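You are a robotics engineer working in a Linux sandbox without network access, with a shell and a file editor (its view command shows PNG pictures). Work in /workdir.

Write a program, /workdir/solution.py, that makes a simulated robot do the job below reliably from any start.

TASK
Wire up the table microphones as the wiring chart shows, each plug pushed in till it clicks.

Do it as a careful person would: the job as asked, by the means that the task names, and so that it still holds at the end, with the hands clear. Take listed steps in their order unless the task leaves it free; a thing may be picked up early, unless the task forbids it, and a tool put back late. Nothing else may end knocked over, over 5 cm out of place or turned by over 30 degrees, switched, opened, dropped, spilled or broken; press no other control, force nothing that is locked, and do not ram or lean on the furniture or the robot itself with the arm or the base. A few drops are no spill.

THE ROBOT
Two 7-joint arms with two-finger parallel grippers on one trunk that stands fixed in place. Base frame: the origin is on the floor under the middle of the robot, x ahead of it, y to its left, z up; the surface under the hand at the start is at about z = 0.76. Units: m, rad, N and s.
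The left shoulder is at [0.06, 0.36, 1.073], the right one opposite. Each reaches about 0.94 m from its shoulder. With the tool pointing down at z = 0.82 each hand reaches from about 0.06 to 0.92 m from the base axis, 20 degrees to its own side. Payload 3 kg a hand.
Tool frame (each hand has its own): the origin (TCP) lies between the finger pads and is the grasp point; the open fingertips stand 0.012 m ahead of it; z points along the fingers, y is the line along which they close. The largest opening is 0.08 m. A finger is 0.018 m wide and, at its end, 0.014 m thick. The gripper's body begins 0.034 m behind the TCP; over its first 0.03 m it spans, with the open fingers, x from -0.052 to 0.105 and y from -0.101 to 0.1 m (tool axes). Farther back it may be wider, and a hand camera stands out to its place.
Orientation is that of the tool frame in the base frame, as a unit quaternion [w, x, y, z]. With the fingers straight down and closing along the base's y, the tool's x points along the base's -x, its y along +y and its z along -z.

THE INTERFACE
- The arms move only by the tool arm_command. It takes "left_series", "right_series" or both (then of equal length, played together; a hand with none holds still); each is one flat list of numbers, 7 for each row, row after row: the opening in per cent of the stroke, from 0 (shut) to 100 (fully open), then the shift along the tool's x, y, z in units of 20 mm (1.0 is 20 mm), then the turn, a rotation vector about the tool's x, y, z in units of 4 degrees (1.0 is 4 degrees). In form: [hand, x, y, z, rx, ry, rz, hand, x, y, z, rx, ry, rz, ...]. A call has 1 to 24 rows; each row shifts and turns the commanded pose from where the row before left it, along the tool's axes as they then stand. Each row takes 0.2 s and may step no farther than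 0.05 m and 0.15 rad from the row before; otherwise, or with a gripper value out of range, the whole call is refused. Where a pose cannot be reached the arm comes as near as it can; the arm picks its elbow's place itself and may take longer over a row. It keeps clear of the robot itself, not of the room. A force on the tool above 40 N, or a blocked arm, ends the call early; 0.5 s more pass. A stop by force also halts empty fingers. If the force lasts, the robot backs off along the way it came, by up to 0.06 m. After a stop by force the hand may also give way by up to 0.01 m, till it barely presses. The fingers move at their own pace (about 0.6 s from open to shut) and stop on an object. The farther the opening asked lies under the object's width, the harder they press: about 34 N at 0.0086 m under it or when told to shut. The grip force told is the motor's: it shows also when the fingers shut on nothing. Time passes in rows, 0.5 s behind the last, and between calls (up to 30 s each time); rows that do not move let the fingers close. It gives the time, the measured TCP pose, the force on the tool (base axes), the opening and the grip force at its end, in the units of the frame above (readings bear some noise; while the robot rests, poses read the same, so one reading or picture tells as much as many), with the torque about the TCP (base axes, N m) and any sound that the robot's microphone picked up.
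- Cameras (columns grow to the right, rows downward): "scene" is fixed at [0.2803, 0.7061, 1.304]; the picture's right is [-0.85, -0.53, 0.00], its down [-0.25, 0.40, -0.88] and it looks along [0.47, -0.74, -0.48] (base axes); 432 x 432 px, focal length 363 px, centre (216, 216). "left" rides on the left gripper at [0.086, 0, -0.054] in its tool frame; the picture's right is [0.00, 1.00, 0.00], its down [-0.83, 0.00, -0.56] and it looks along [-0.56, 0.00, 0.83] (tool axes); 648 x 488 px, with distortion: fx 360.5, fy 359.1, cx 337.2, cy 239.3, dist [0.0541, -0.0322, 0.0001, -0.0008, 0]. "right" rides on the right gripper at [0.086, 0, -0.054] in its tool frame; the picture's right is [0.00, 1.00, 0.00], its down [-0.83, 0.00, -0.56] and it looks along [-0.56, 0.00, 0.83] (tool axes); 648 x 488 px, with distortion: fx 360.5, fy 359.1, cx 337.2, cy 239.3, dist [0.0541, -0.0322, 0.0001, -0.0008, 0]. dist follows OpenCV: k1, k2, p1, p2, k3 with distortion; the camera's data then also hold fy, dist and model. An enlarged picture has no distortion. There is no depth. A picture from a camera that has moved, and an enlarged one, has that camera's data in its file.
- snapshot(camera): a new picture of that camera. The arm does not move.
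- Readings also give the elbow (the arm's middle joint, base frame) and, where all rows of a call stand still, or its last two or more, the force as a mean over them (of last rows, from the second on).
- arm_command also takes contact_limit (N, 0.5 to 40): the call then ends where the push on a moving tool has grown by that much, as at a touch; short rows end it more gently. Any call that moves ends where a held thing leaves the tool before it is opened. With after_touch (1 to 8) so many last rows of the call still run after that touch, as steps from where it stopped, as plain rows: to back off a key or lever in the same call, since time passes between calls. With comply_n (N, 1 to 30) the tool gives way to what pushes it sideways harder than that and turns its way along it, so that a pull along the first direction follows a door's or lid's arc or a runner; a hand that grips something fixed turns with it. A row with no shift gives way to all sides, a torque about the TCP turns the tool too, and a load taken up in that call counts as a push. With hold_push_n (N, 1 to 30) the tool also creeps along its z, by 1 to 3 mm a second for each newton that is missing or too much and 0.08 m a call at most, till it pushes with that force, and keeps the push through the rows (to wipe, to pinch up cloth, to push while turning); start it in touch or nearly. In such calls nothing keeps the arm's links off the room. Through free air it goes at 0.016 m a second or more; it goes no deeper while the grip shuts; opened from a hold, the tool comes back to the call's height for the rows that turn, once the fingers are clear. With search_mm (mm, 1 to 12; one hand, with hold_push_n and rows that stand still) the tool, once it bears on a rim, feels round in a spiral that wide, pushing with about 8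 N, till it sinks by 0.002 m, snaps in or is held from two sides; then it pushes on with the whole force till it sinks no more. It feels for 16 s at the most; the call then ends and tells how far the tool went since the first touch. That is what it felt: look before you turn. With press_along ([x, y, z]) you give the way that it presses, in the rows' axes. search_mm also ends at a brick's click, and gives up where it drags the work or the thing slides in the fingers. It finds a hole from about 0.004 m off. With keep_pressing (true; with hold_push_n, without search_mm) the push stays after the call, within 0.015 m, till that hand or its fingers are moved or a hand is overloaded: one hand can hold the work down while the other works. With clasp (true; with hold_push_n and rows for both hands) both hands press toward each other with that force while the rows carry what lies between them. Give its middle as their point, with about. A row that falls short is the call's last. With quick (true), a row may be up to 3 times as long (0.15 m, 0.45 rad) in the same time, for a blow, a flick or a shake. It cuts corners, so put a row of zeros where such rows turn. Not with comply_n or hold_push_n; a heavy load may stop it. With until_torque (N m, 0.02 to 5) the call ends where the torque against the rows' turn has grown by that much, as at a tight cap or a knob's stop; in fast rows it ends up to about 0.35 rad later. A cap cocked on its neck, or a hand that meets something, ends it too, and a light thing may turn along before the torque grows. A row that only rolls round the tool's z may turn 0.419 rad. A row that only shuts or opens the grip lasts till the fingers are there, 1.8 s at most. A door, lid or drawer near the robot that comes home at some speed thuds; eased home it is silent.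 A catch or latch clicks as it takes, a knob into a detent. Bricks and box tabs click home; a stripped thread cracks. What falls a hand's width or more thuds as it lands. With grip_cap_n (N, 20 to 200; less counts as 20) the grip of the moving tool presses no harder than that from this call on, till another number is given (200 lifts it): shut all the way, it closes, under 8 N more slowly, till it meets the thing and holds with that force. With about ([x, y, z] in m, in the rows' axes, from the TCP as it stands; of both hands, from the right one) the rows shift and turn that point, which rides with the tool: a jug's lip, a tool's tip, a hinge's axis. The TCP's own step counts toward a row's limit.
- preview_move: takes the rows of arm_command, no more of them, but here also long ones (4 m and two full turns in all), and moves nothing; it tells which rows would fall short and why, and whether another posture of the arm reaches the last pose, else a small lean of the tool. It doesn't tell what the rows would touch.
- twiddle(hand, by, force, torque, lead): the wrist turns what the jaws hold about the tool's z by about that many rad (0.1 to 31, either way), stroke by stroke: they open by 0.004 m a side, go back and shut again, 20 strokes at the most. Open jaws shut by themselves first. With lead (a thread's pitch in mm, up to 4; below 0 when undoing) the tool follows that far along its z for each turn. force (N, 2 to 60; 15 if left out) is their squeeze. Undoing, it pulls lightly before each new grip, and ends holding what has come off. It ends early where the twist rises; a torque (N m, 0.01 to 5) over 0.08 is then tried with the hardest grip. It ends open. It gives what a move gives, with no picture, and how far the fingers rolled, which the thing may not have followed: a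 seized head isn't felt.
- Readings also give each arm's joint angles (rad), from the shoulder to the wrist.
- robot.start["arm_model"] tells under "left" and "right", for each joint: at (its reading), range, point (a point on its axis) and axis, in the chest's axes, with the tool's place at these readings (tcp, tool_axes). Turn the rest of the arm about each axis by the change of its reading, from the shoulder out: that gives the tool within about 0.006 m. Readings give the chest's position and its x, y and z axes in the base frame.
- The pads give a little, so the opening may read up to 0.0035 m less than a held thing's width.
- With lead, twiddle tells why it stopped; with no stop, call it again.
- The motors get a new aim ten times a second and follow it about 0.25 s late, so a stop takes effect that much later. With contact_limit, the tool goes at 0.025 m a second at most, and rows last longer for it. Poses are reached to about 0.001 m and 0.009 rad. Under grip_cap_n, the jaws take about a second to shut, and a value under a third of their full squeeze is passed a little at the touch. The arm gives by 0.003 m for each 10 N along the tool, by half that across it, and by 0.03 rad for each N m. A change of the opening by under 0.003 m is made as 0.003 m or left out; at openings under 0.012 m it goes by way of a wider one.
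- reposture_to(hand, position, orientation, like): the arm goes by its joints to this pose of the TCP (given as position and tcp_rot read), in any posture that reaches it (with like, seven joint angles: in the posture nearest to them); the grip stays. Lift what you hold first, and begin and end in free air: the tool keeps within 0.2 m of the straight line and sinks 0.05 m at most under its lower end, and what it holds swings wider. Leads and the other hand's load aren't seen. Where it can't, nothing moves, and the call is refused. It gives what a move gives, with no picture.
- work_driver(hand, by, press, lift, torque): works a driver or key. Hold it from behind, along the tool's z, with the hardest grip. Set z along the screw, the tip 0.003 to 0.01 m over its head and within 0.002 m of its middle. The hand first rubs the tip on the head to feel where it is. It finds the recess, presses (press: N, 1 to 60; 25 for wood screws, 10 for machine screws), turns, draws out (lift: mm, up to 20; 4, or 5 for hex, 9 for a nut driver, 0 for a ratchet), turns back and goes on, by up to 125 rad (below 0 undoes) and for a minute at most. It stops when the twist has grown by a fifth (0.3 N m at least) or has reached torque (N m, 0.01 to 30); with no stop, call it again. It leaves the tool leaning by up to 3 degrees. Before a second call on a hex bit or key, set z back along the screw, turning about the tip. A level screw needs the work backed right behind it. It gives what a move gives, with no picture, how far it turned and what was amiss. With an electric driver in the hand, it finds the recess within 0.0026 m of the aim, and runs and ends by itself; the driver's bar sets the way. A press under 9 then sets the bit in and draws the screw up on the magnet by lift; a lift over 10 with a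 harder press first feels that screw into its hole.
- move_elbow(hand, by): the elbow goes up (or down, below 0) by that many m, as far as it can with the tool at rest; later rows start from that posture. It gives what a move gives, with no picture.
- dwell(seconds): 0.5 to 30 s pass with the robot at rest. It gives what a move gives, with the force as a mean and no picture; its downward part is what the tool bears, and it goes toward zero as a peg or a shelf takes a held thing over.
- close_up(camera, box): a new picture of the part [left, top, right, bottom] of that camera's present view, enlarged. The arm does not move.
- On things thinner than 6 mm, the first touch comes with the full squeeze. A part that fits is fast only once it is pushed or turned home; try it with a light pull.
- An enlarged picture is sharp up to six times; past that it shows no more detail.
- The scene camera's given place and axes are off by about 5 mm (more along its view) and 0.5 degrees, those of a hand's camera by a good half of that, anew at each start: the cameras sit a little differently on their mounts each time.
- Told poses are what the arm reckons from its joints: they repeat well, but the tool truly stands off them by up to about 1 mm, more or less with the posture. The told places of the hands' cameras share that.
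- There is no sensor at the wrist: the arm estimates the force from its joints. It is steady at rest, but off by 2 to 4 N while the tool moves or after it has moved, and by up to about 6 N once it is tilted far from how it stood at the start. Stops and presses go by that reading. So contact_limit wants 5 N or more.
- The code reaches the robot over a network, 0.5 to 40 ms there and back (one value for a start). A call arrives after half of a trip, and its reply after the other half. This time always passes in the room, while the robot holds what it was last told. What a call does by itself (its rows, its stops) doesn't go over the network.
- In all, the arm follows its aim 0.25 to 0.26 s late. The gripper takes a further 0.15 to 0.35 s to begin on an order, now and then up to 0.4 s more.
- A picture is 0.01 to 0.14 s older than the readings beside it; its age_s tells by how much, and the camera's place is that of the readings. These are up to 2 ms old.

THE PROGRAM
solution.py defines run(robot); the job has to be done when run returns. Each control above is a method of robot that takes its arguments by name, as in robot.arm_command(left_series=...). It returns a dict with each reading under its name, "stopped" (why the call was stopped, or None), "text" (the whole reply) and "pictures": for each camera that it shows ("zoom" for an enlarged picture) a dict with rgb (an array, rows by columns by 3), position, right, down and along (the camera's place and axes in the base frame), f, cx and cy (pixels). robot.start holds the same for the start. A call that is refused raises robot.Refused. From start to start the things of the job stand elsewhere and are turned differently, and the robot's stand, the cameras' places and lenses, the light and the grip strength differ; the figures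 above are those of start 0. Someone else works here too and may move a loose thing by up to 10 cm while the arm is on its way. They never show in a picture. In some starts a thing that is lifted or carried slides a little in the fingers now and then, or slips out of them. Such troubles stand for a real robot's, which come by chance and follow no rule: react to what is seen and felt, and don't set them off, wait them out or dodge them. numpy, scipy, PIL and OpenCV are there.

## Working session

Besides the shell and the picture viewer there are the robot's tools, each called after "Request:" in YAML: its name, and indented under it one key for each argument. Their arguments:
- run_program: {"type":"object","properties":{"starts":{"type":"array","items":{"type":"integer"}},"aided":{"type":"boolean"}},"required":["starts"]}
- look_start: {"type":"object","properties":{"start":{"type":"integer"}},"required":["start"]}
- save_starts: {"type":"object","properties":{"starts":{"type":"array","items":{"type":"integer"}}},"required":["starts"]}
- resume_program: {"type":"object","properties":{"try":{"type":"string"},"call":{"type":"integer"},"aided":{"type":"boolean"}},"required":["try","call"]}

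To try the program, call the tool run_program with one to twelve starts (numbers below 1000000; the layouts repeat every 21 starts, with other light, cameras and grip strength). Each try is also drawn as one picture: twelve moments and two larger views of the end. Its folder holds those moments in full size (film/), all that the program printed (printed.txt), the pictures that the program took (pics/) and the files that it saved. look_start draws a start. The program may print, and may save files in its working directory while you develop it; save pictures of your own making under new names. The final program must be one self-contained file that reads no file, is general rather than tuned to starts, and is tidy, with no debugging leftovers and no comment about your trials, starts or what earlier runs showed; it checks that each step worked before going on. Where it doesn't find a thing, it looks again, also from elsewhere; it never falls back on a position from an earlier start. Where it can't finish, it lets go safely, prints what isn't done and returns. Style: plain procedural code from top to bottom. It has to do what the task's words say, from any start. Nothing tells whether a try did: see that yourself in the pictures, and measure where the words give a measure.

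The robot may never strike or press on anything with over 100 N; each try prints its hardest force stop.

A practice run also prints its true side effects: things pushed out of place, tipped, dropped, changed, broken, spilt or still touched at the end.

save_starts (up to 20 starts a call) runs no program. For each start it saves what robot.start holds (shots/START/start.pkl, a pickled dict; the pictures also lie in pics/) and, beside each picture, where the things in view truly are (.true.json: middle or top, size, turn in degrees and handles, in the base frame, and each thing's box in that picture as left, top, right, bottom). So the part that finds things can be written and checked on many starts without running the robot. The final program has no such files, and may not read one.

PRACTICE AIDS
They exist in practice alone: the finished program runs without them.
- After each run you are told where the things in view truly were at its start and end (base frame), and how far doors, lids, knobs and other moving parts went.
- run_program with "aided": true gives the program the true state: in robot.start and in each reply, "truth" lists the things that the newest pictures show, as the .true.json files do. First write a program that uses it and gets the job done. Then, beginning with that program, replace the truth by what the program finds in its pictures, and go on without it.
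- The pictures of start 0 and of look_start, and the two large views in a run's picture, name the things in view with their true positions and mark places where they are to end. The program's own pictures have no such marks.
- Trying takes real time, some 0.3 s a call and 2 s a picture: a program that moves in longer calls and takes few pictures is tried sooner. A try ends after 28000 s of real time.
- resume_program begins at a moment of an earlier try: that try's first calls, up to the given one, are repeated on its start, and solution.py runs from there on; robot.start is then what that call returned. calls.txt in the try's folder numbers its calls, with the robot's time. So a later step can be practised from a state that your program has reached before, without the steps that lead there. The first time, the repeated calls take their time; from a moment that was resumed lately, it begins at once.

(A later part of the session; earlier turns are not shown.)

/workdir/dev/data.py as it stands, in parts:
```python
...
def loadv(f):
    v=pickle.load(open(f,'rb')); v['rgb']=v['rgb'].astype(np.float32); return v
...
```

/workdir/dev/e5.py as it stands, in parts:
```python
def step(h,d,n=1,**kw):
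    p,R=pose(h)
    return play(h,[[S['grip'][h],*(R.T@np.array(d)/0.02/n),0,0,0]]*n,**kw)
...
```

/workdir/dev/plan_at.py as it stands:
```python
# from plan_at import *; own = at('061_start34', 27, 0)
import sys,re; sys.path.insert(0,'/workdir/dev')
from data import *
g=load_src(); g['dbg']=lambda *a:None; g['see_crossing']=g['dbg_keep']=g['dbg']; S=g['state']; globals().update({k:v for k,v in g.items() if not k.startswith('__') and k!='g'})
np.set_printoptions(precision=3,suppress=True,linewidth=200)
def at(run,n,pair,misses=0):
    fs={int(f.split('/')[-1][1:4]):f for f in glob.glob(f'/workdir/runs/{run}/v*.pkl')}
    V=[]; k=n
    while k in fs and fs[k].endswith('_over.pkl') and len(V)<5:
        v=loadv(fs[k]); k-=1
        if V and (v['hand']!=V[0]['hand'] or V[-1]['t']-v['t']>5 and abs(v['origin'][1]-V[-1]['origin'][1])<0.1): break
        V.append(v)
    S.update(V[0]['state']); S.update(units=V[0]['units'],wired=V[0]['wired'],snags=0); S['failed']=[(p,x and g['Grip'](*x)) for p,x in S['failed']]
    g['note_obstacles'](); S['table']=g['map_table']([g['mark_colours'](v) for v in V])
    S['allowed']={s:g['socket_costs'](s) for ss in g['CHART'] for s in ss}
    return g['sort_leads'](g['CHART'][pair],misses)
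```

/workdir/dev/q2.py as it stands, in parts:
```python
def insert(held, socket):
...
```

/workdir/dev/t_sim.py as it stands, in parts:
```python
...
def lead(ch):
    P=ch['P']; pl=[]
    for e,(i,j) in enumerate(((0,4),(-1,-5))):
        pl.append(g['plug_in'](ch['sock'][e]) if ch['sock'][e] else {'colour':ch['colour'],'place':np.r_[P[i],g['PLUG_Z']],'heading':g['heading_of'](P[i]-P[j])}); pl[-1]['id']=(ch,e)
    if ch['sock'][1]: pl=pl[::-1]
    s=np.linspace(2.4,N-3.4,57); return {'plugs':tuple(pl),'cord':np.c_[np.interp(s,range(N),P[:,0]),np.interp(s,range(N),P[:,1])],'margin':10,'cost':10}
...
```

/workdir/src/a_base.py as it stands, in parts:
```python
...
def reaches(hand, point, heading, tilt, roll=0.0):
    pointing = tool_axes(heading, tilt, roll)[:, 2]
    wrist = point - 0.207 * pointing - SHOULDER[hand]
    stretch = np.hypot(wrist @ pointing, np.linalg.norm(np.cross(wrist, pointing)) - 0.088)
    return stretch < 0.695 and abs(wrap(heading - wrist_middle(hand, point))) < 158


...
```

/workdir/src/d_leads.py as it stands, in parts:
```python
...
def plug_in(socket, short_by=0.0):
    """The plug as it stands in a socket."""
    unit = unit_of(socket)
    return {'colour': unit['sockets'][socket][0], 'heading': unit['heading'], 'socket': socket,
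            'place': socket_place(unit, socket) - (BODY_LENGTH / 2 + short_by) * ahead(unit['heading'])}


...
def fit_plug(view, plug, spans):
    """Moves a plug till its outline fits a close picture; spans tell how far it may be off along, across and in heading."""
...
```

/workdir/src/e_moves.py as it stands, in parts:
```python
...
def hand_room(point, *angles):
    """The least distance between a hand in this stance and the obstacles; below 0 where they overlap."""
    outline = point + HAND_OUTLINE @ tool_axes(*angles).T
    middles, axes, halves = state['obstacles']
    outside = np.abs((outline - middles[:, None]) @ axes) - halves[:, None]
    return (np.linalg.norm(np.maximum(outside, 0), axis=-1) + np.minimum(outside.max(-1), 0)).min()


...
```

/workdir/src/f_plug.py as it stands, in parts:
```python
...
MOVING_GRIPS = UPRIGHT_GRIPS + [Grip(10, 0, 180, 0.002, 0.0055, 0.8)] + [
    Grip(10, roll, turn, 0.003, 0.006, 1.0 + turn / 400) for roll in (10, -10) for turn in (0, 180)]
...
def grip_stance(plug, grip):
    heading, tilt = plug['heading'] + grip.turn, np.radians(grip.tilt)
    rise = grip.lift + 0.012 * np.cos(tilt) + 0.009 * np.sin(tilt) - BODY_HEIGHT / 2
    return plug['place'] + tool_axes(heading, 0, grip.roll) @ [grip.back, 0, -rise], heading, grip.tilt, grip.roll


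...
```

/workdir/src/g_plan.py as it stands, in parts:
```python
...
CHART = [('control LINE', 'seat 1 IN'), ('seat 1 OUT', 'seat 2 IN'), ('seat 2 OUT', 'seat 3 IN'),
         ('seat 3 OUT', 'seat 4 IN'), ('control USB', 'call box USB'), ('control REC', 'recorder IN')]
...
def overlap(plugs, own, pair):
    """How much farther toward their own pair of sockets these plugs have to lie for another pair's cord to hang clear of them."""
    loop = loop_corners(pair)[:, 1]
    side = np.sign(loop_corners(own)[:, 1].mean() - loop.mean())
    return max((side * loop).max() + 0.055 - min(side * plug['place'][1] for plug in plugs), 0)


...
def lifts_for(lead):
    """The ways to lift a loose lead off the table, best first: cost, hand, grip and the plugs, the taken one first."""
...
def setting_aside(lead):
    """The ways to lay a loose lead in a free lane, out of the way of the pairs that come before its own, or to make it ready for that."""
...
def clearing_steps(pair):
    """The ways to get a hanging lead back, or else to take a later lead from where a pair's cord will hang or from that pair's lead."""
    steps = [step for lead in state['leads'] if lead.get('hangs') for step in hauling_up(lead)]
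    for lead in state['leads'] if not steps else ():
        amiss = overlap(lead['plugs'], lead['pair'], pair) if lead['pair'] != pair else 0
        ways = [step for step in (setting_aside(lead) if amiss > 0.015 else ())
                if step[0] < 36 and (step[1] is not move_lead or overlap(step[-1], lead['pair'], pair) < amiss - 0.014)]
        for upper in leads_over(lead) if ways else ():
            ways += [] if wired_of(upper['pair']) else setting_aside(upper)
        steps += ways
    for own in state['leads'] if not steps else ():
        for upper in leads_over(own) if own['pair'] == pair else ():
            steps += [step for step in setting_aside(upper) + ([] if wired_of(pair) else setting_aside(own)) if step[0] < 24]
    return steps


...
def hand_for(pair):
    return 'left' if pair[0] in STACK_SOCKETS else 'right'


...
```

View /workdir/runs/068_start162/film.png

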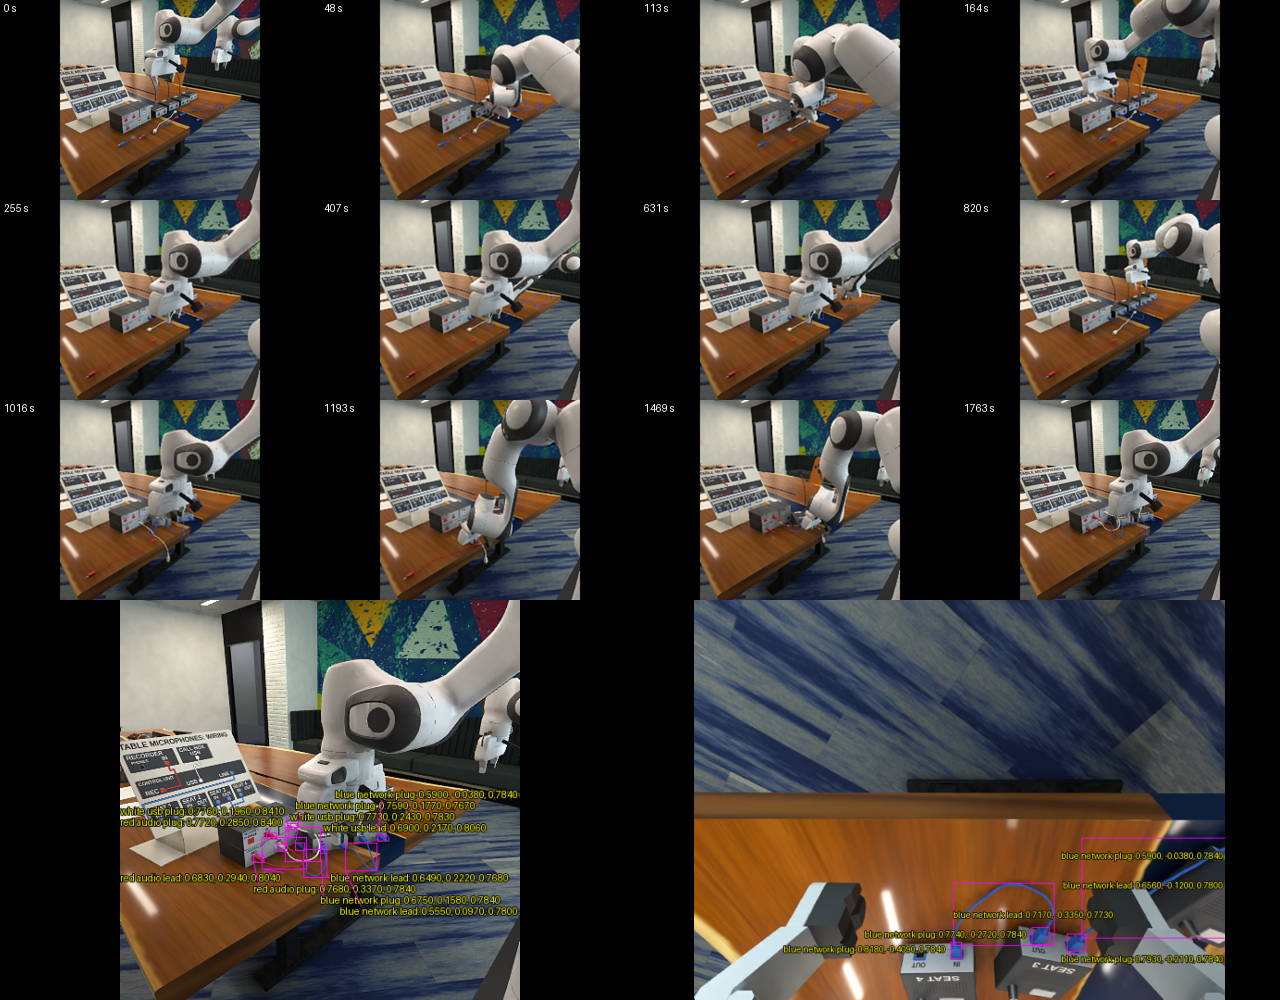

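```bash
cd /workdir && python3 dev/maps2.py 2 0.75 068_start162:19,27,118,122,129,134,138,161,165,251 2>&1 | tail -3; grep -n "CROSS\|STEP\|SCAN\|pop" runs/068_start162/log.txt | sed -n '1,12p' | cut -c1-230;  grep -n "STEP\|SCAN\|pop\|gripped\|hover\|carry" runs/068_start162/log.txt | awk -F'[][|]' '$2>800 && $2<1000' | cut -c1-230
```

```text
1:[31|10|c22]   CROSS 0.678 0.174 [['blue', [0.672, 0.102], [1, 1]], ['red', [0.67, 0.311], [0, 0]]]
2:[34|12|c26]   CROSS 0.676 0.198 [['blue', [0.672, 0.102], [1, 1]], ['white', [0.664, 0.223], [0, 0]]]
3:[36|14|c30]   CROSS 0.683 0.185 [['red', [0.67, 0.311], [1, 0]], ['white', [0.664, 0.223], [0, 1]]]
4:[36|14|c30] SCAN ['control LINE', 'seat 1 IN'] [] 2 2 [[13, 23, 2], [16, 20, 1], [2, 34, 1]]
6:[36|14|c30]  STEP hoist red c19 0.69,-0.02,-87 L10r > 0.60,0.30,-90 of [[18.9, 'lead'], [18.9, 'lead'], [19.9, 'lead'], [19.9, 'lead'], [inf, 'wist'], [inf, 'wist']]
11:[97|19|c59] SCAN ['control LINE', 'seat 1 IN'] [] 2 2 [[2, 34, 0], [2, 34, 0], [3, 33, 0]]
12:[97|19|c59]  STEP S1 IN L20 c16 @0.67,0.10,-97 of [[15.7, 'g_up'], [16.5, 'lead'], [20.1, 'rake'], [39.7, 'rake']]
28:[175|29|c110]   CROSS 0.712 0.073 [['blue', [0.776, 0.063], [0, 0]], ['white', [0.702, 0.237], [1, 1]]]
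29:[175|29|c110] SCAN ['control LINE', 'seat 1 IN'] ['seat 1 IN'] 2 2 [[5, 29, 0], [3, 33, 0], [3, 33, 1]]
30:[175|29|c110]  STEP LINE L30 c2 @0.66,0.31,84 of [[1.8, 'g_up']]
42:[225|39|c149]   CROSS 0.596 -0.324 [['blue', [0.598, -0.506], [1, 0]], ['blue', [0.565, -0.102], [1, 0]]]
43:[225|39|c149] SCAN ['seat 1 OUT', 'seat 2 IN'] [] 2 2 [[2, 34, 0], [2, 34, 1], [2, 34, 1]]
174:[804|118|c546] SCAN ['control USB', 'call box USB'] [] 1 1 [[5, 31, 0], [3, 33, 0]]
175:[804|118|c546]  STEP rake c14 L 0.72,0.21 > 0.67,0.21 of [[14.0, 'rake'], [41.3, 'lead'], [46.3, 'rake']]
176:[824|122|c558] SCAN ['control USB', 'call box USB'] [] 1 1 [[4, 32, 0], [2, 34, 0]]
177:[824|122|c558]  STEP USB L30 c10 @0.65,0.23,98 of [[10.2, 'g_up'], [12.2, 'lead'], [19.0, 'rake'], [47.5, 'rake']]
179:[835|124|c562]   hover left white fit 0.506 [1.0, -1.7] 1.5
180:[841|124|c568]   gripped 0.0148 [-3.6, 0.0, 15.9] [[0.656, 0.221, 0.778], 100.2, 29.9, 0.057] [-0.2, 2.1, -0.6]
181:[842|124|c569]   carry way 0 0.0139
189:[865|129|c591] SCAN ['control USB', 'call box USB'] ['control USB'] 1 1 [[6, 30, 0], [2, 34, 0]]
190:[865|129|c591]  STEP move c15 0.74,-0.03,-66 L10r > 0.60,0.13,-136 of [[14.9, 'plug'], [39.6, 'rake']]
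191:[871|130|c593]   hover left white fit 0.55 [-0.714, 1.0] -1.4
192:[876|130|c598]   gripped 0.0148 [-0.579, -0.0, 14.4] [[0.732, -0.0255, 0.78], -66.9, 10.0, 9.7] [-0.1, -0.4, 2.0]
193:[879|130|c600]   carry way 0 0.076
194:[897|134|c613] SCAN ['control USB', 'call box USB'] ['control USB'] 1 1 [[24, 0, 'HANGS'], [2, 34, 0]]
196:[897|134|c613]  STEP rake c0 L 0.65,0.19 > 0.65,0.40 of [[0.3, 'rake'], [0.6, 'rake'], [0.8, 'rake'], [1.0, 'rake'], [1.3, 'rake'], [1.5, 'rake']]
198:[917|138|c625] SCAN ['control USB', 'call box USB'] ['control USB'] 1 1 []
199:[936|147|c644] SCAN ['control USB', 'call box USB'] ['control USB'] 1 1 []
200:[955|156|c663] SCAN ['control USB', 'call box USB'] ['control USB'] 1 1 [[60, 0, 0], [2, 58, 0]]
201:[955|156|c663]  STEP move c16 0.74,-0.04,-113 L10r > 0.70,0.46,91 of [[16.4, 'plug'], [39.9, 'rake']]
202:[963|157|c665]   hover left white fit 0.035 [-3.8, 10.2] -14.0
203:[972|161|c673] SCAN ['control USB', 'call box USB'] ['control USB'] 1 1 [[22, 0, 'HANGS'], [2, 34, 0]]
205:[972|161|c673]  STEP rake c1 L 0.65,0.24 > 0.65,0.44 of [[0.7, 'rake'], [0.7, 'rake'], [0.9, 'rake'], [1.0, 'rake'], [1.2, 'rake'], [1.4, 'rake']]
207:[984|161|c677]    heard: pop
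208:[991|165|c685] SCAN ['control USB', 'call box USB'] ['control USB'] 1 1 []
```

View /workdir/v/a.png

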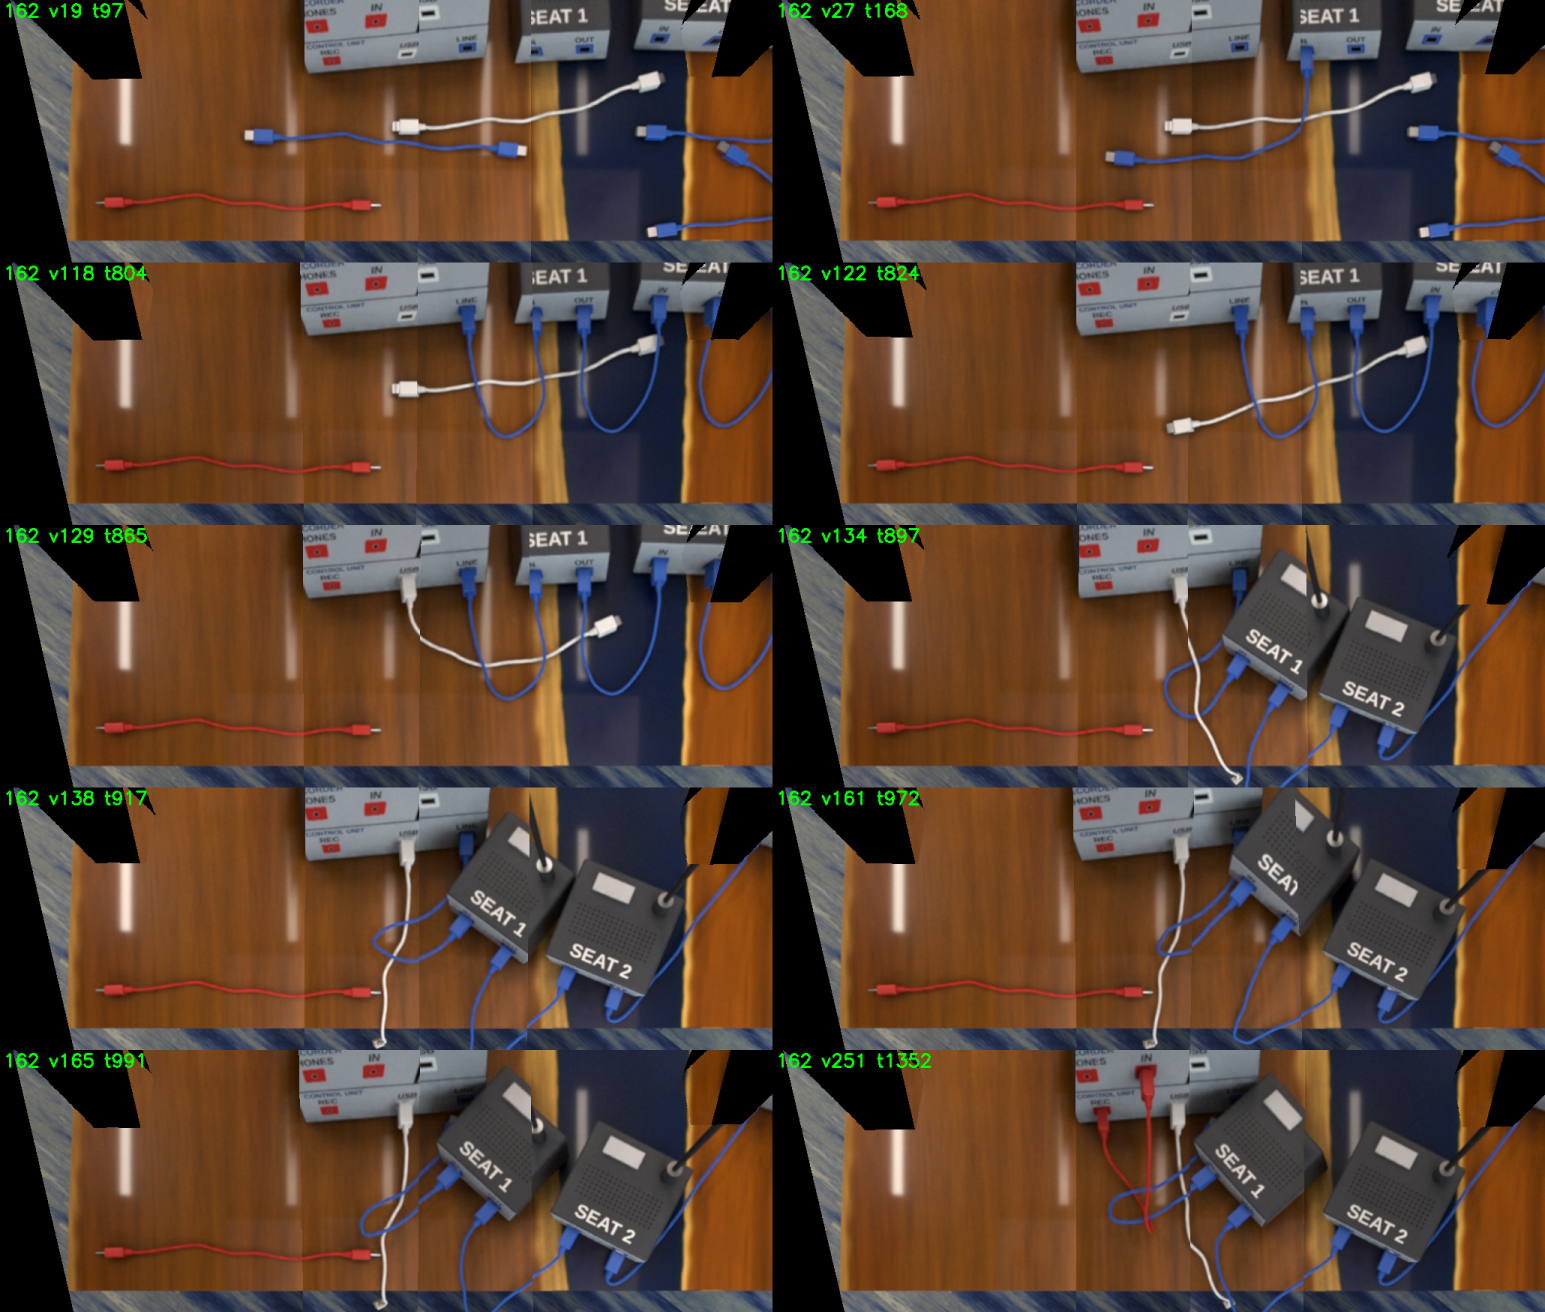

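```bash
cd /workdir && cat > dev/t_tw2.py <<'EOF'
import sys; sys.path.insert(0,'/workdir/dev')
from plan_at import *
for run,n,pair in (('068_start162',19,0),('068_start162',27,0),('067_start57',19,0)):
    own=at(run,n,pair); print(run,n,[(l['plugs'][0]['colour'],[p['place'][:2] for p in l['plugs']]) for l in S['leads']])
    w=[l for l in S['leads'] if l['plugs'][0]['colour']=='white'][0]
    print(' amiss',overlap(w['plugs'],w['pair'],CHART[pair]))
    print(' lifts',[(round(c,1),h,gr[:3],p[0]['place'][:2]) for c,h,gr,p in lifts_for(w)][:4])
    for p in w['plugs']:
        print('  ',p['place'],[(gr[:3],round(hand_room(*grip_stance(p,gr)),4),reaches('left',*grip_stance(p,gr))) for gr in MOVING_GRIPS])
    for s in setting_aside(w): print('  ',round(s[0],1),s[1].__name__ if s[1] else None,[p['place'][:2] for p in s[-1]] if s[1] is move_lead and s[-1] else s[2:])
EOF
time python3 dev/t_tw2.py 2>&1 | sed 's/np\.True_/1/g; s/np\.False_/0/g; s/array//g; s/np\.float[36][24]//g'
```

```text
068_start162 19 [('blue', [([0.671, 0.103]), ([0.689, 0.43 ])]), ('red', [([0.597, 0.298]), ([0.601, 0.629])]), ('white', [([0.702, 0.237]), ([ 0.762, -0.086])])]
 amiss 0.2963113544898661
 lifts [((2.7), 'right', (10, 10, 0), ([ 0.762, -0.086]))]
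   [0.702 0.237 0.766] [((20, 0, 0), (-0.0146), 1), ((10, 0, 0), (-0.0167), 1), ((10, 0, 180), (-0.0211), 1), ((10, 10, 0), (-0.0303), 1), ((10, 10, 180), (-0.0095), 1), ((10, -10, 0), (-0.0059), 1), ((10, -10, 180), (-0.035), 1)]
   [ 0.762 -0.086  0.766] [((20, 0, 0), (0.0012), 0), ((10, 0, 0), (-0.0002), 0), ((10, 0, 180), (-0.0051), 0), ((10, 10, 0), (0.0067), 0), ((10, 10, 180), (-0.0183), 0), ((10, -10, 0), (-0.0091), 0), ((10, -10, 180), (0.0019), 0)]
   68.0 move_lead [([0.6  , 0.223]), ([ 0.6  , -0.099])]
068_start162 27 [('blue', [([0.776, 0.063]), ([0.659, 0.312])]), ('red', [([0.597, 0.298]), ([0.601, 0.629])]), ('white', [([0.702, 0.237]), ([ 0.761, -0.084])])]
 amiss 0.2945613544898661
 lifts [((2.9), 'right', (10, 10, 0), ([ 0.761, -0.084])), ((4.1), 'right', (10, -10, 180), ([ 0.761, -0.084]))]
   [0.702 0.237 0.766] [((20, 0, 0), (-0.015), 1), ((10, 0, 0), (-0.0167), 1), ((10, 0, 180), (-0.0203), 1), ((10, 10, 0), (-0.0303), 1), ((10, 10, 180), (-0.0092), 1), ((10, -10, 0), (-0.006), 1), ((10, -10, 180), (-0.035), 1)]
   [ 0.761 -0.084  0.766] [((20, 0, 0), (0.0012), 0), ((10, 0, 0), (0.0006), 0), ((10, 0, 180), (-0.0051), 0), ((10, 10, 0), (0.0075), 0), ((10, 10, 180), (-0.0178), 0), ((10, -10, 0), (-0.0074), 0), ((10, -10, 180), (0.0027), 0)]
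   67.8 move_lead [([0.6  , 0.223]), ([ 0.6  , -0.099])]
067_start57 19 [('blue', [([0.674, 0.101]), ([0.692, 0.429])]), ('red', [([0.601, 0.297]), ([0.602, 0.629])]), ('white', [([0.697, 0.233]), ([ 0.766, -0.09 ])])]
 amiss 0.2998532216807242
 lifts [((3.5), 'right', (10, 10, 0), ([ 0.766, -0.09 ]))]
   [0.697 0.233 0.766] [((20, 0, 0), (-0.0077), 1), ((10, 0, 0), (-0.0089), 1), ((10, 0, 180), (-0.0119), 1), ((10, 10, 0), (-0.0248), 1), ((10, 10, 180), (-0.001), 1), ((10, -10, 0), (0.0016), 1), ((10, -10, 180), (-0.0263), 1)]
   [ 0.766 -0.09   0.766] [((20, 0, 0), (-0.0014), 0), ((10, 0, 0), (-0.0031), 0), ((10, 0, 180), (-0.0076), 0), ((10, 10, 0), (0.0037), 0), ((10, 10, 180), (-0.0185), 0), ((10, -10, 0), (-0.0095), 0), ((10, -10, 180), (-0.0013), 0)]
   68.8 move_lead [([0.6  , 0.222]), ([ 0.6, -0.1])]
real	0m17.059s
user	0m20.574s
sys	0m0.312s
```

```bash
cd /workdir && python3 - <<'EOF'
def sub(f, a, b):
    s = open(f).read(); assert s.count(a) == 1, (f, a, s.count(a)); open(f, 'w').write(s.replace(a, b))
sub('src/g_plan.py', '''        ways = [step for step in (setting_aside(lead) if amiss > 0.015 else ())
                if step[0] < 36 and (step[1] is not move_lead or overlap(step[-1], lead['pair'], pair) < amiss - 0.014)]
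''', '''        # A lift has to bring the lead nearer to its own sockets, unless it is the other hand's, which passes the lead over.
        ways = [step for step in (setting_aside(lead) if amiss > 0.015 else ()) if step[0] < 36 + 150 * max(amiss - 0.03, 0) and (
            step[1] is not move_lead or step[2] != hand_for(lead['pair']) or overlap(step[-1], lead['pair'], pair) < amiss - 0.014)]
''')
EOF
cat > dev/t_end.py <<'EOF'
import sys; sys.path.insert(0,'/workdir/dev')
from plan_at import *
import time
for run in sys.argv[1:]:
  for d in sorted(glob.glob('/workdir/runs/'+run)):
    fs=sorted(glob.glob(d+'/v*_end.pkl'))[-4:]; out={}
    for f in fs:
        v=loadv(f); S.update(units=v['units'],wired=v['wired'])
        for s in v['wired']:
            if abs(plug_in(s)['place'][1]-v['origin'][1])<0.2:
                p=fit_plug(v,plug_in(s,-0.004),(0.015,0.008,8)); out.setdefault(s,[]).append(round(float(p['fit']),2))
    print(d.split('/')[-1],[max(out.get(s,[-1])) for ss in CHART for s in ss])
EOF
time python3 dev/t_end.py '068_*' '067_*' '063_*' '062_*' 2>&1 | tail -30
```

```text
068_start141 [0.5, 0.47, 0.44, 0.47, 0.51, 0.51, 0.49, 0.49, 0.33, 0.24, 0.55, 0.46]
068_start162 [0.18, 0.05, 0.11, 0.1, 0.07, 0.06, 0.26, 0.46, 0.28, 0.14, 0.52, 0.5]
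067_start107 [0.53, 0.52, 0.48, 0.47, 0.48, 0.5, 0.47, 0.47, 0.33, 0.24, 0.49, 0.54]
067_start113 [0.47, 0.56, 0.49, 0.45, 0.49, 0.51, 0.49, 0.49, 0.31, 0.22, 0.45, 0.57]
067_start120 [0.5, 0.48, 0.42, 0.48, -1, -1, -1, -1, 0.32, 0.24, 0.51, 0.47]
067_start54 [0.49, 0.54, 0.49, 0.49, 0.52, 0.55, 0.54, 0.55, 0.29, 0.19, 0.51, 0.57]
067_start56 [0.55, 0.55, 0.49, 0.5, 0.51, 0.49, 0.51, 0.54, 0.26, 0.17, 0.53, 0.52]
067_start57 [0.49, 0.0, 0.02, 0.09, -1, -1, -1, -1, 0.33, 0.26, 0.53, 0.45]
067_start58 [0.47, 0.51, 0.46, 0.46, 0.49, 0.5, 0.5, 0.56, 0.36, 0.25, 0.4, 0.54]
067_start72 [0.55, 0.54, 0.49, 0.5, 0.52, 0.53, 0.5, 0.53, 0.28, 0.21, 0.53, 0.54]
063_start164 [0.45, 0.5, 0.45, 0.46, 0.47, 0.49, 0.49, 0.51, 0.36, 0.23, 0.46, 0.49]
063_start35 [0.48, 0.48, 0.45, 0.46, 0.48, 0.48, 0.49, 0.5, 0.28, 0.23, 0.5, 0.49]
063_start36 [0.55, 0.47, 0.46, 0.47, 0.51, 0.49, -1, -1, 0.33, 0.23, 0.54, 0.51]
063_start37 [0.46, 0.5, 0.44, 0.45, 0.49, 0.49, 0.5, 0.54, 0.38, 0.27, 0.44, 0.52]
063_start39 [0.46, 0.49, 0.44, 0.45, 0.48, 0.47, 0.5, 0.49, 0.33, 0.23, 0.5, 0.48]
063_start68 [0.46, 0.44, 0.44, 0.42, 0.43, 0.45, 0.47, 0.48, 0.31, 0.27, 0.54, 0.47]
063_start71 [0.47, 0.54, 0.45, 0.46, 0.47, 0.52, 0.47, 0.5, 0.37, 0.24, 0.44, 0.51]
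063_start76 [0.47, 0.47, 0.47, 0.46, 0.46, 0.47, 0.48, 0.49, 0.33, 0.26, 0.5, 0.5]
062_start25 [0.58, 0.59, 0.54, 0.5, 0.55, 0.52, 0.55, 0.55, 0.2, 0.12, 0.58, 0.5]
062_start26 [0.53, 0.47, 0.44, 0.45, 0.48, 0.47, 0.49, 0.49, 0.32, 0.26, 0.53, 0.54]
062_start29 [0.44, 0.5, 0.44, 0.44, 0.48, 0.46, 0.5, 0.46, 0.37, 0.26, 0.44, 0.49]
062_start31 [0.53, 0.51, 0.47, 0.49, 0.51, 0.51, 0.53, 0.58, 0.31, 0.24, 0.53, 0.49]
062_start33 [0.45, 0.54, 0.48, 0.48, 0.49, 0.5, 0.5, 0.51, 0.29, 0.17, 0.48, 0.58]
062_start45 [0.49, 0.51, 0.47, 0.46, 0.48, 0.54, 0.49, 0.48, 0.28, 0.25, 0.54, 0.54]
062_start53 [0.5, 0.52, 0.48, 0.48, 0.48, 0.52, 0.49, 0.61, 0.26, 0.14, 0.54, 0.53]
062_start91 [0.49, 0.53, 0.5, 0.46, 0.49, 0.52, 0.5, 0.52, 0.32, 0.23, 0.44, 0.52]
real	0m21.798s
user	0m18.278s
sys	0m2.428s
```

```bash
cd /workdir && cat > dev/t_tw3.py <<'EOF'
import sys; sys.path.insert(0,'/workdir/dev')
from plan_at import *
for run,n,pair in (('068_start162',19,0),('067_start57',19,0)):
    own=at(run,n,pair)
    for s in clearing_steps(CHART[pair]): print('  ',round(s[0],1),s[1].__name__ if s[1] else None,s[2],[p['place'][:2] for p in s[-1]] if s[1] is move_lead and s[-1] else s[2:])
EOF
python3 dev/t_tw3.py 2>&1 | sed 's/array//g'; cat src/b_camera.py src/c_units.py
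```

```text
   68.0 move_lead right [([0.6  , 0.223]), ([ 0.6  , -0.099])]
   68.8 move_lead right [([0.6  , 0.222]), ([ 0.6, -0.1])]


# ---------------------------------------------------------------- the hand cameras

CAMERA_MOUNT = np.array([0.086, 0.0, -0.054])
PAD_REAR_X, PAD_FRONT_X, PAD_TIP_Z, PAD_TOP_Z, PAD_DEPTH = 0.0112, -0.0055, 0.0086, -0.0073, 0.0081


def make_view(hand, picture):
    point, axes = tool_pose(hand)
    return {'rgb': picture['rgb'].astype(np.float32), 'tool': (point, axes),
            'origin': point + axes @ state['mount'][hand],
            'axes': np.array([picture['right'], picture['down'], picture['along']], float),
            'focal': np.array([picture['f'], picture.get('fy', picture['f'])]),
            'centre': np.array([picture['cx'], picture['cy']]) - 0.5,
            'dist': np.array(picture.get('dist', np.zeros(5)), float),
            'opening': state['now'][hand + '_opening'], 'hand': hand}


def look(hand):
    return make_view(hand, call('snapshot', camera=hand)['pictures'][hand])


def project(view, points):
    """Pixels of points; those behind the camera or far to its side land outside the picture."""
    local = (points - view['origin']) @ view['axes'].T
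    depth = np.maximum(local[..., 2], 1e-4)
    x, y = np.clip(local[..., 0] / depth, -1.3, 1.3), np.clip(local[..., 1] / depth, -1.0, 1.0)
    k1, k2, p1, p2, k3 = view['dist']
    r2 = np.minimum(x * x + y * y, 1.6)
    gain = 1 + r2 * (k1 + r2 * (k2 + r2 * k3))
    bent = np.stack([x * gain + 2 * p1 * x * y + p2 * (r2 + 2 * x * x),
                     y * gain + 2 * p2 * x * y + p1 * (r2 + 2 * y * y)], -1)
    return view['centre'] + view['focal'] * bent


def sample(image, pixels):
    flat = np.asarray(pixels, np.float32).reshape(-1, 2)
    padded = np.vstack([flat, np.zeros((-len(flat) % 512, 2), np.float32)]).reshape(-1, 512, 2)
    values = cv2.remap(image, padded, None, cv2.INTER_LINEAR, borderMode=cv2.BORDER_REPLICATE)
    return values.reshape((-1,) + image.shape[2:])[:len(flat)].reshape(pixels.shape[:-1] + image.shape[2:])


def blur(image, sigma):
    return cv2.GaussianBlur(np.asarray(image, np.float32), (0, 0), sigma)


def clear_of_fingers(view):
    """1 where the picture shows the room, 0 on its rim and on the hand's own fingers."""
    point, axes = view['tool']
    free = np.zeros(view['rgb'].shape[:2], np.uint8)
    free[2:-2, 2:-2] = 1
    for side in (-1, 1):
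        corners = np.array([[x, side * (view['opening'] / 2 + y), z] for x in (-0.011, 0.013)
                            for y, z in ((-0.002, 0.011), (0.016, 0.011), (-0.002, -0.012), (0.03, -0.04), (0.02, -0.01))])
        cv2.fillConvexPoly(free, cv2.convexHull(project(view, point + corners @ axes.T).astype(np.int32)), 0)
    return free.astype(np.float32)


def mount_seen_in(view):
    """Where the camera sits on the hand, from the edges of the finger pads in its picture."""
    point, axes = view['tool']
    half = view['opening'] / 2
    ends = np.array([edge for s in (-1, 1) for edge in (
        [(PAD_REAR_X, s * (half + PAD_DEPTH), PAD_TOP_Z + 0.002), (PAD_REAR_X - 0.001, s * (half + PAD_DEPTH), PAD_TIP_Z - 0.002)],
        [(PAD_REAR_X - 0.001, s * (half + 0.002), PAD_TIP_Z), (PAD_REAR_X - 0.001, s * (half + 0.007), PAD_TIP_Z)],
        [(PAD_FRONT_X, s * (half + 0.001), PAD_TOP_Z), (PAD_FRONT_X, s * (half + 0.005), PAD_TOP_Z)])])
    share = np.linspace(0, 1, 8)[None, :, None]
    edges = point + (ends[:, :1] * (1 - share) + ends[:, 1:] * share) @ axes.T
    pixels = project(view, edges)
    run = pixels[:, -1] - pixels[:, 0]
    normal = np.stack([-run[:, 1], run[:, 0]], 1) / np.linalg.norm(run, axis=1)[:, None]
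    pads = project(view, point + np.repeat([[0, -half - 0.004, 0.002], [0, half + 0.004, 0.002]], 3, 0) @ axes.T)
    normal *= np.sign(((pixels.mean(1) - pads) * normal).sum(1))[:, None]

    image = blur(view['rgb'], 1.0)
    steps = np.arange(-0.0105, 0.0106, 0.00075)
    offsets = np.stack(np.meshgrid(steps, steps, steps), -1).reshape(-1, 3)
    tried = project(view, edges - offsets[:, None, None])
    levels = np.log(image + 8)
    step = sample(levels, tried + 2.5 * normal[:, None]) - sample(levels, tried - 2.5 * normal[:, None])
    contrast = np.minimum(np.linalg.norm(step, axis=-1), 1.0)
    contrast[:, [0, 3]] = 2 * np.clip(step[:, [0, 3]].mean(-1), 0, 1)
    offset = offsets[np.argmax(contrast.mean((1, 2)) - 0.002 * ((offsets / 0.003) ** 2).sum(1))]

    for span in (5.0, 3.5):
        pixels = project(view, edges - offset)
        across = np.arange(-span, span + 0.01, 0.25)
        profile = sample(image, pixels[:, None] + across[:, None, None] * normal[:, None, None]).mean(2)
        slope = np.linalg.norm(profile[:, 8:] - profile[:, :-8], axis=-1) + 1e-3
        crest = np.maximum(slope - 0.7 * slope.max(1, keepdims=True), 0)
        found = pixels.mean(1) + normal * ((crest * across[4:-4]).sum(1) / crest.sum(1))[:, None]
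        weight = np.minimum(slope.max(1) / 15, 1)
        offset = least_squares(lambda x: ((project(view, edges - x).mean(1) - found) * normal).sum(1) * weight,
                               offset, x_scale=1e-3, loss='soft_l1', f_scale=0.7).x
    return axes.T @ (view['origin'] + offset - point)


def calibrate(hand, views):
    """Sets the camera's place on the hand from these pictures, and corrects them too."""
    state['mount'][hand] = np.median([mount_seen_in(view) for view in views], axis=0)
    for view in views:
        view['origin'] = view['tool'][0] + view['tool'][1] @ state['mount'][hand]


# ---------------------------------------------------------------- units and their sockets

LOW_Z, HIGH_Z = 0.784, 0.840
# Each socket: its colour, how far left of its unit's middle it is, and its height.
STACK_SOCKETS = {'control LINE': ('blue', -0.095, LOW_Z), 'control USB': ('white', -0.010, LOW_Z),
                 'control REC': ('red', 0.085, LOW_Z), 'call box USB': ('white', -0.056, HIGH_Z),
                 'recorder IN': ('red', 0.033, HIGH_Z), 'recorder PHONES': ('red', 0.093, HIGH_Z)}
SEAT_SOCKETS = {'IN': ('blue', 0.032, LOW_Z), 'OUT': ('blue', -0.032, LOW_Z)}
STACK_SIZE, SEAT_SIZE = (0.130, 0.244, 0.114), (0.120, 0.116, 0.0545)
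PLATE_HOLE = {'blue': (0.0148, 0.0112), 'white': (0.0134, 0.0058), 'red': (0.0055, 0.0055)}


def colour_level(rgb, colour):
    red, green, blue = np.moveaxis(rgb, -1, 0)
    if colour == 'blue':
        return np.maximum(blue - np.maximum(red, (red + green) / 2), 0)
    if colour == 'red':
        return np.maximum(red - 1.75 * green + 0.25 * blue, 0)
    return np.minimum(np.minimum(red, green), blue)


def plate_pattern(colour, across, up, soft):
    """How strongly a socket's plate shows its colour at these offsets from its middle."""
    def box(width, height):
        return (np.clip((width / 2 - np.abs(across)) / soft + 0.5, 0, 1)
                * np.clip((height / 2 - np.abs(up)) / soft + 0.5, 0, 1))
    face = 0.65 if colour == 'white' else 0.0
    return face + (1 - face) * box(0.022, 0.017) - box(*PLATE_HOLE[colour])


def plate_map(view, colour, places):
    """How well a plate fits the picture at each of these places."""
    level = blur(colour_level(view['rgb'], colour), 0.8)
    across, up = (a.ravel() for a in np.meshgrid(np.array([-13, -9, -4.5, 0, 4.5, 9, 13]) / 1000,
                                                 np.array([-10.5, -7, -2, 2, 7, 10.5]) / 1000))
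    pattern = plate_pattern(colour, across, up, 0.002)
    pattern = (pattern - pattern.mean()) / np.linalg.norm(pattern - pattern.mean())
    middle = project(view, places)
    rise = project(view, places + 0.01 * UP) - middle
    best = np.zeros(places.shape[:-1])
    for heading in (-20, 0, 20):
        side = project(view, places + 0.01 * leftward(heading)) - middle
        values = np.stack([sample(level, middle + 100 * (a * side + u * rise)) for a, u in zip(across, up)], -1)
        values -= values.mean(-1, keepdims=True)
        best = np.maximum(best, values @ pattern / np.sqrt((values ** 2).sum(-1) + 300))
    return best * sample(clear_of_fingers(view), middle)


def find_plates(views, colour, z=LOW_Z):
    """The empty sockets of a colour at this height, from left to right."""
    x, y = np.meshgrid(np.arange(0.68, 0.92, 0.002), np.arange(-0.80, 0.50, 0.0015), indexing='ij')
    places = np.dstack([x, y, np.full_like(x, z)])
    fit = np.max([plate_map(view, colour, places) for view in views], axis=0)
    peaks = (fit == ndimage.maximum_filter(fit, size=(41, 41))) & (fit > 0.72)
    return sorted(places[peaks], key=lambda place: -place[1])


def make_unit(place, heading, size, sockets):
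    return {'place': at_height(place, TABLE_Z), 'heading': heading, 'size': size, 'sockets': sockets}


def unit_of(socket):
    return next(unit for unit in state['units'].values() if socket in unit['sockets'])


def socket_place(unit, name):
    _, left, z = unit['sockets'][name]
    return at_height(unit['place'] + left * leftward(unit['heading']), z)


def find_units(views):
    """The stack of control unit, call box and recorder, and the four seats; None unless all are seen."""
    blues = find_plates(views, 'blue')
    span = STACK_SOCKETS['control REC'][1] - STACK_SOCKETS['control LINE'][1]
    pairs = [(red, blue) for red in find_plates(views, 'red') for blue in blues
             if red[1] > blue[1] and abs(np.linalg.norm(red - blue) - span) < 0.010]
    if not pairs:
        return None
    rec, line = pairs[0]
    heading = heading_of(rec - line) - 90
    units = {'stack': make_unit(line - STACK_SOCKETS['control LINE'][1] * leftward(heading), heading,
                                STACK_SIZE, STACK_SOCKETS)}
    rest = [blue for blue in blues if blue[1] < line[1]]
    while len(rest) > 1:
        left = rest.pop(0)
        if abs(np.linalg.norm(left - rest[0]) - 2 * SEAT_SOCKETS['IN'][1]) < 0.011:
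            right, name = rest.pop(0), f'seat {len(units)}'
            units[name] = make_unit((left + right) / 2, heading_of(left - right) - 90, SEAT_SIZE,
                                    {f'{name} {port}': socket for port, socket in SEAT_SOCKETS.items()})
    return units if len(units) == 5 else None


def follow_unit(view, socket):
    """Shifts a unit that has been moved to where a picture shows this socket of it."""
    unit = unit_of(socket)
    colour, left, z = unit['sockets'][socket]
    others = project(view, np.array([socket_place(other, name) for other in state['units'].values()
                                     for name in other['sockets'] if name != socket]))
    shifts = [plate - socket_place(unit, socket) for plate in find_plates([view], colour, z)
              if np.linalg.norm(others - project(view, plate), axis=1).min() > 12]
    shifts = [shift for shift in shifts if np.linalg.norm(shift) < 0.12]
    if shifts:
        twin_on_right = any((kind, height) == (colour, z) and offset < left for kind, offset, height in unit['sockets'].values())
        unit['place'] = unit['place'] + shifts[0 if twin_on_right else -1]
        dbg('  FOLLOW', socket, shifts)


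def plate_ray(view, unit, name, within=0.007):
    """The direction in which the picture shows a socket's middle, or None."""
    colour, place, left = unit['sockets'][name][0], socket_place(unit, name), leftward(unit['heading'])
    grain, reach = 0.00025, int(within / 0.00025)
    across, up = np.meshgrid(np.arange(-54 - reach, 55 + reach) * grain, np.arange(-42 - reach, 43 + reach) * grain)
    pixels = project(view, place + across[..., None] * left + up[..., None] * UP)
    if sample(clear_of_fingers(view), pixels[reach:-reach, reach:-reach]).min() < 0.5:
        return None
    pattern = plate_pattern(colour, across, up, 0.0008)[reach:-reach, reach:-reach]
    fit = cv2.matchTemplate(sample(colour_level(view['rgb'], colour), pixels), pattern.astype(np.float32),
                            cv2.TM_CCOEFF_NORMED)
    if fit.max() < 0.7:
        return None
    crest = np.maximum(fit - fit.max() + 0.03, 0)
    row, column = np.array(ndimage.center_of_mass(crest)) - reach
    ray = place + grain * (column * left + row * UP) - view['origin']
    return ray / np.linalg.norm(ray)


def fit_unit(unit, views):
    """Moves a unit to where the pictures show its sockets."""
    def misses(x, sightings):
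        trial = {**unit, 'place': at_height(x, TABLE_Z), 'heading': 1000 * x[2]}
        offsets = [np.cross(socket_place(trial, name) + x[3] * UP - view['origin'], ray) for name, view, ray in sightings]
        return 1000 * np.append(np.ravel(offsets), 0.5 * x[3])

    for _ in range(2):
        sightings = [(name, view, plate_ray(view, unit, name)) for name in unit['sockets'] for view in views]
        sightings = [sighting for sighting in sightings if sighting[2] is not None]
        if len({name for name, _, _ in sightings}) < 2:
            break
        x = least_squares(misses, [*unit['place'][:2], unit['heading'] / 1000, 0], args=(sightings,),
                          x_scale=1e-3, loss='soft_l1').x
        unit.update(place=at_height(x, TABLE_Z), heading=1000 * x[2])


def face_heading(view, unit):
    """A unit's heading, from the edge that its light face makes with the table."""
    turn, back, left = np.meshgrid(np.arange(-15, 15.1, 0.25), np.arange(-0.008, 0.0081, 0.0004),
                                   np.linspace(-0.45, 0.45, 40) * unit['size'][1], indexing='ij')
    heading = np.radians(unit['heading'] + turn)
    edge = (unit['place'] + back[..., None] * ahead(unit['heading'])
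            + left[..., None] * np.stack([-np.sin(heading), np.cos(heading), 0 * heading], -1))
    level = np.log(blur(colour_level(view['rgb'], 'white'), 1.0) + 20)
    above, below = project(view, edge + 0.001 * UP), project(view, edge - 0.001 * UP)
    step = np.clip(sample(level, above) - sample(level, below), 0, 1) * sample(clear_of_fingers(view), below)
    return unit['heading'] + turn.flat[step.mean(-1).argmax() * turn.shape[-1]]
```

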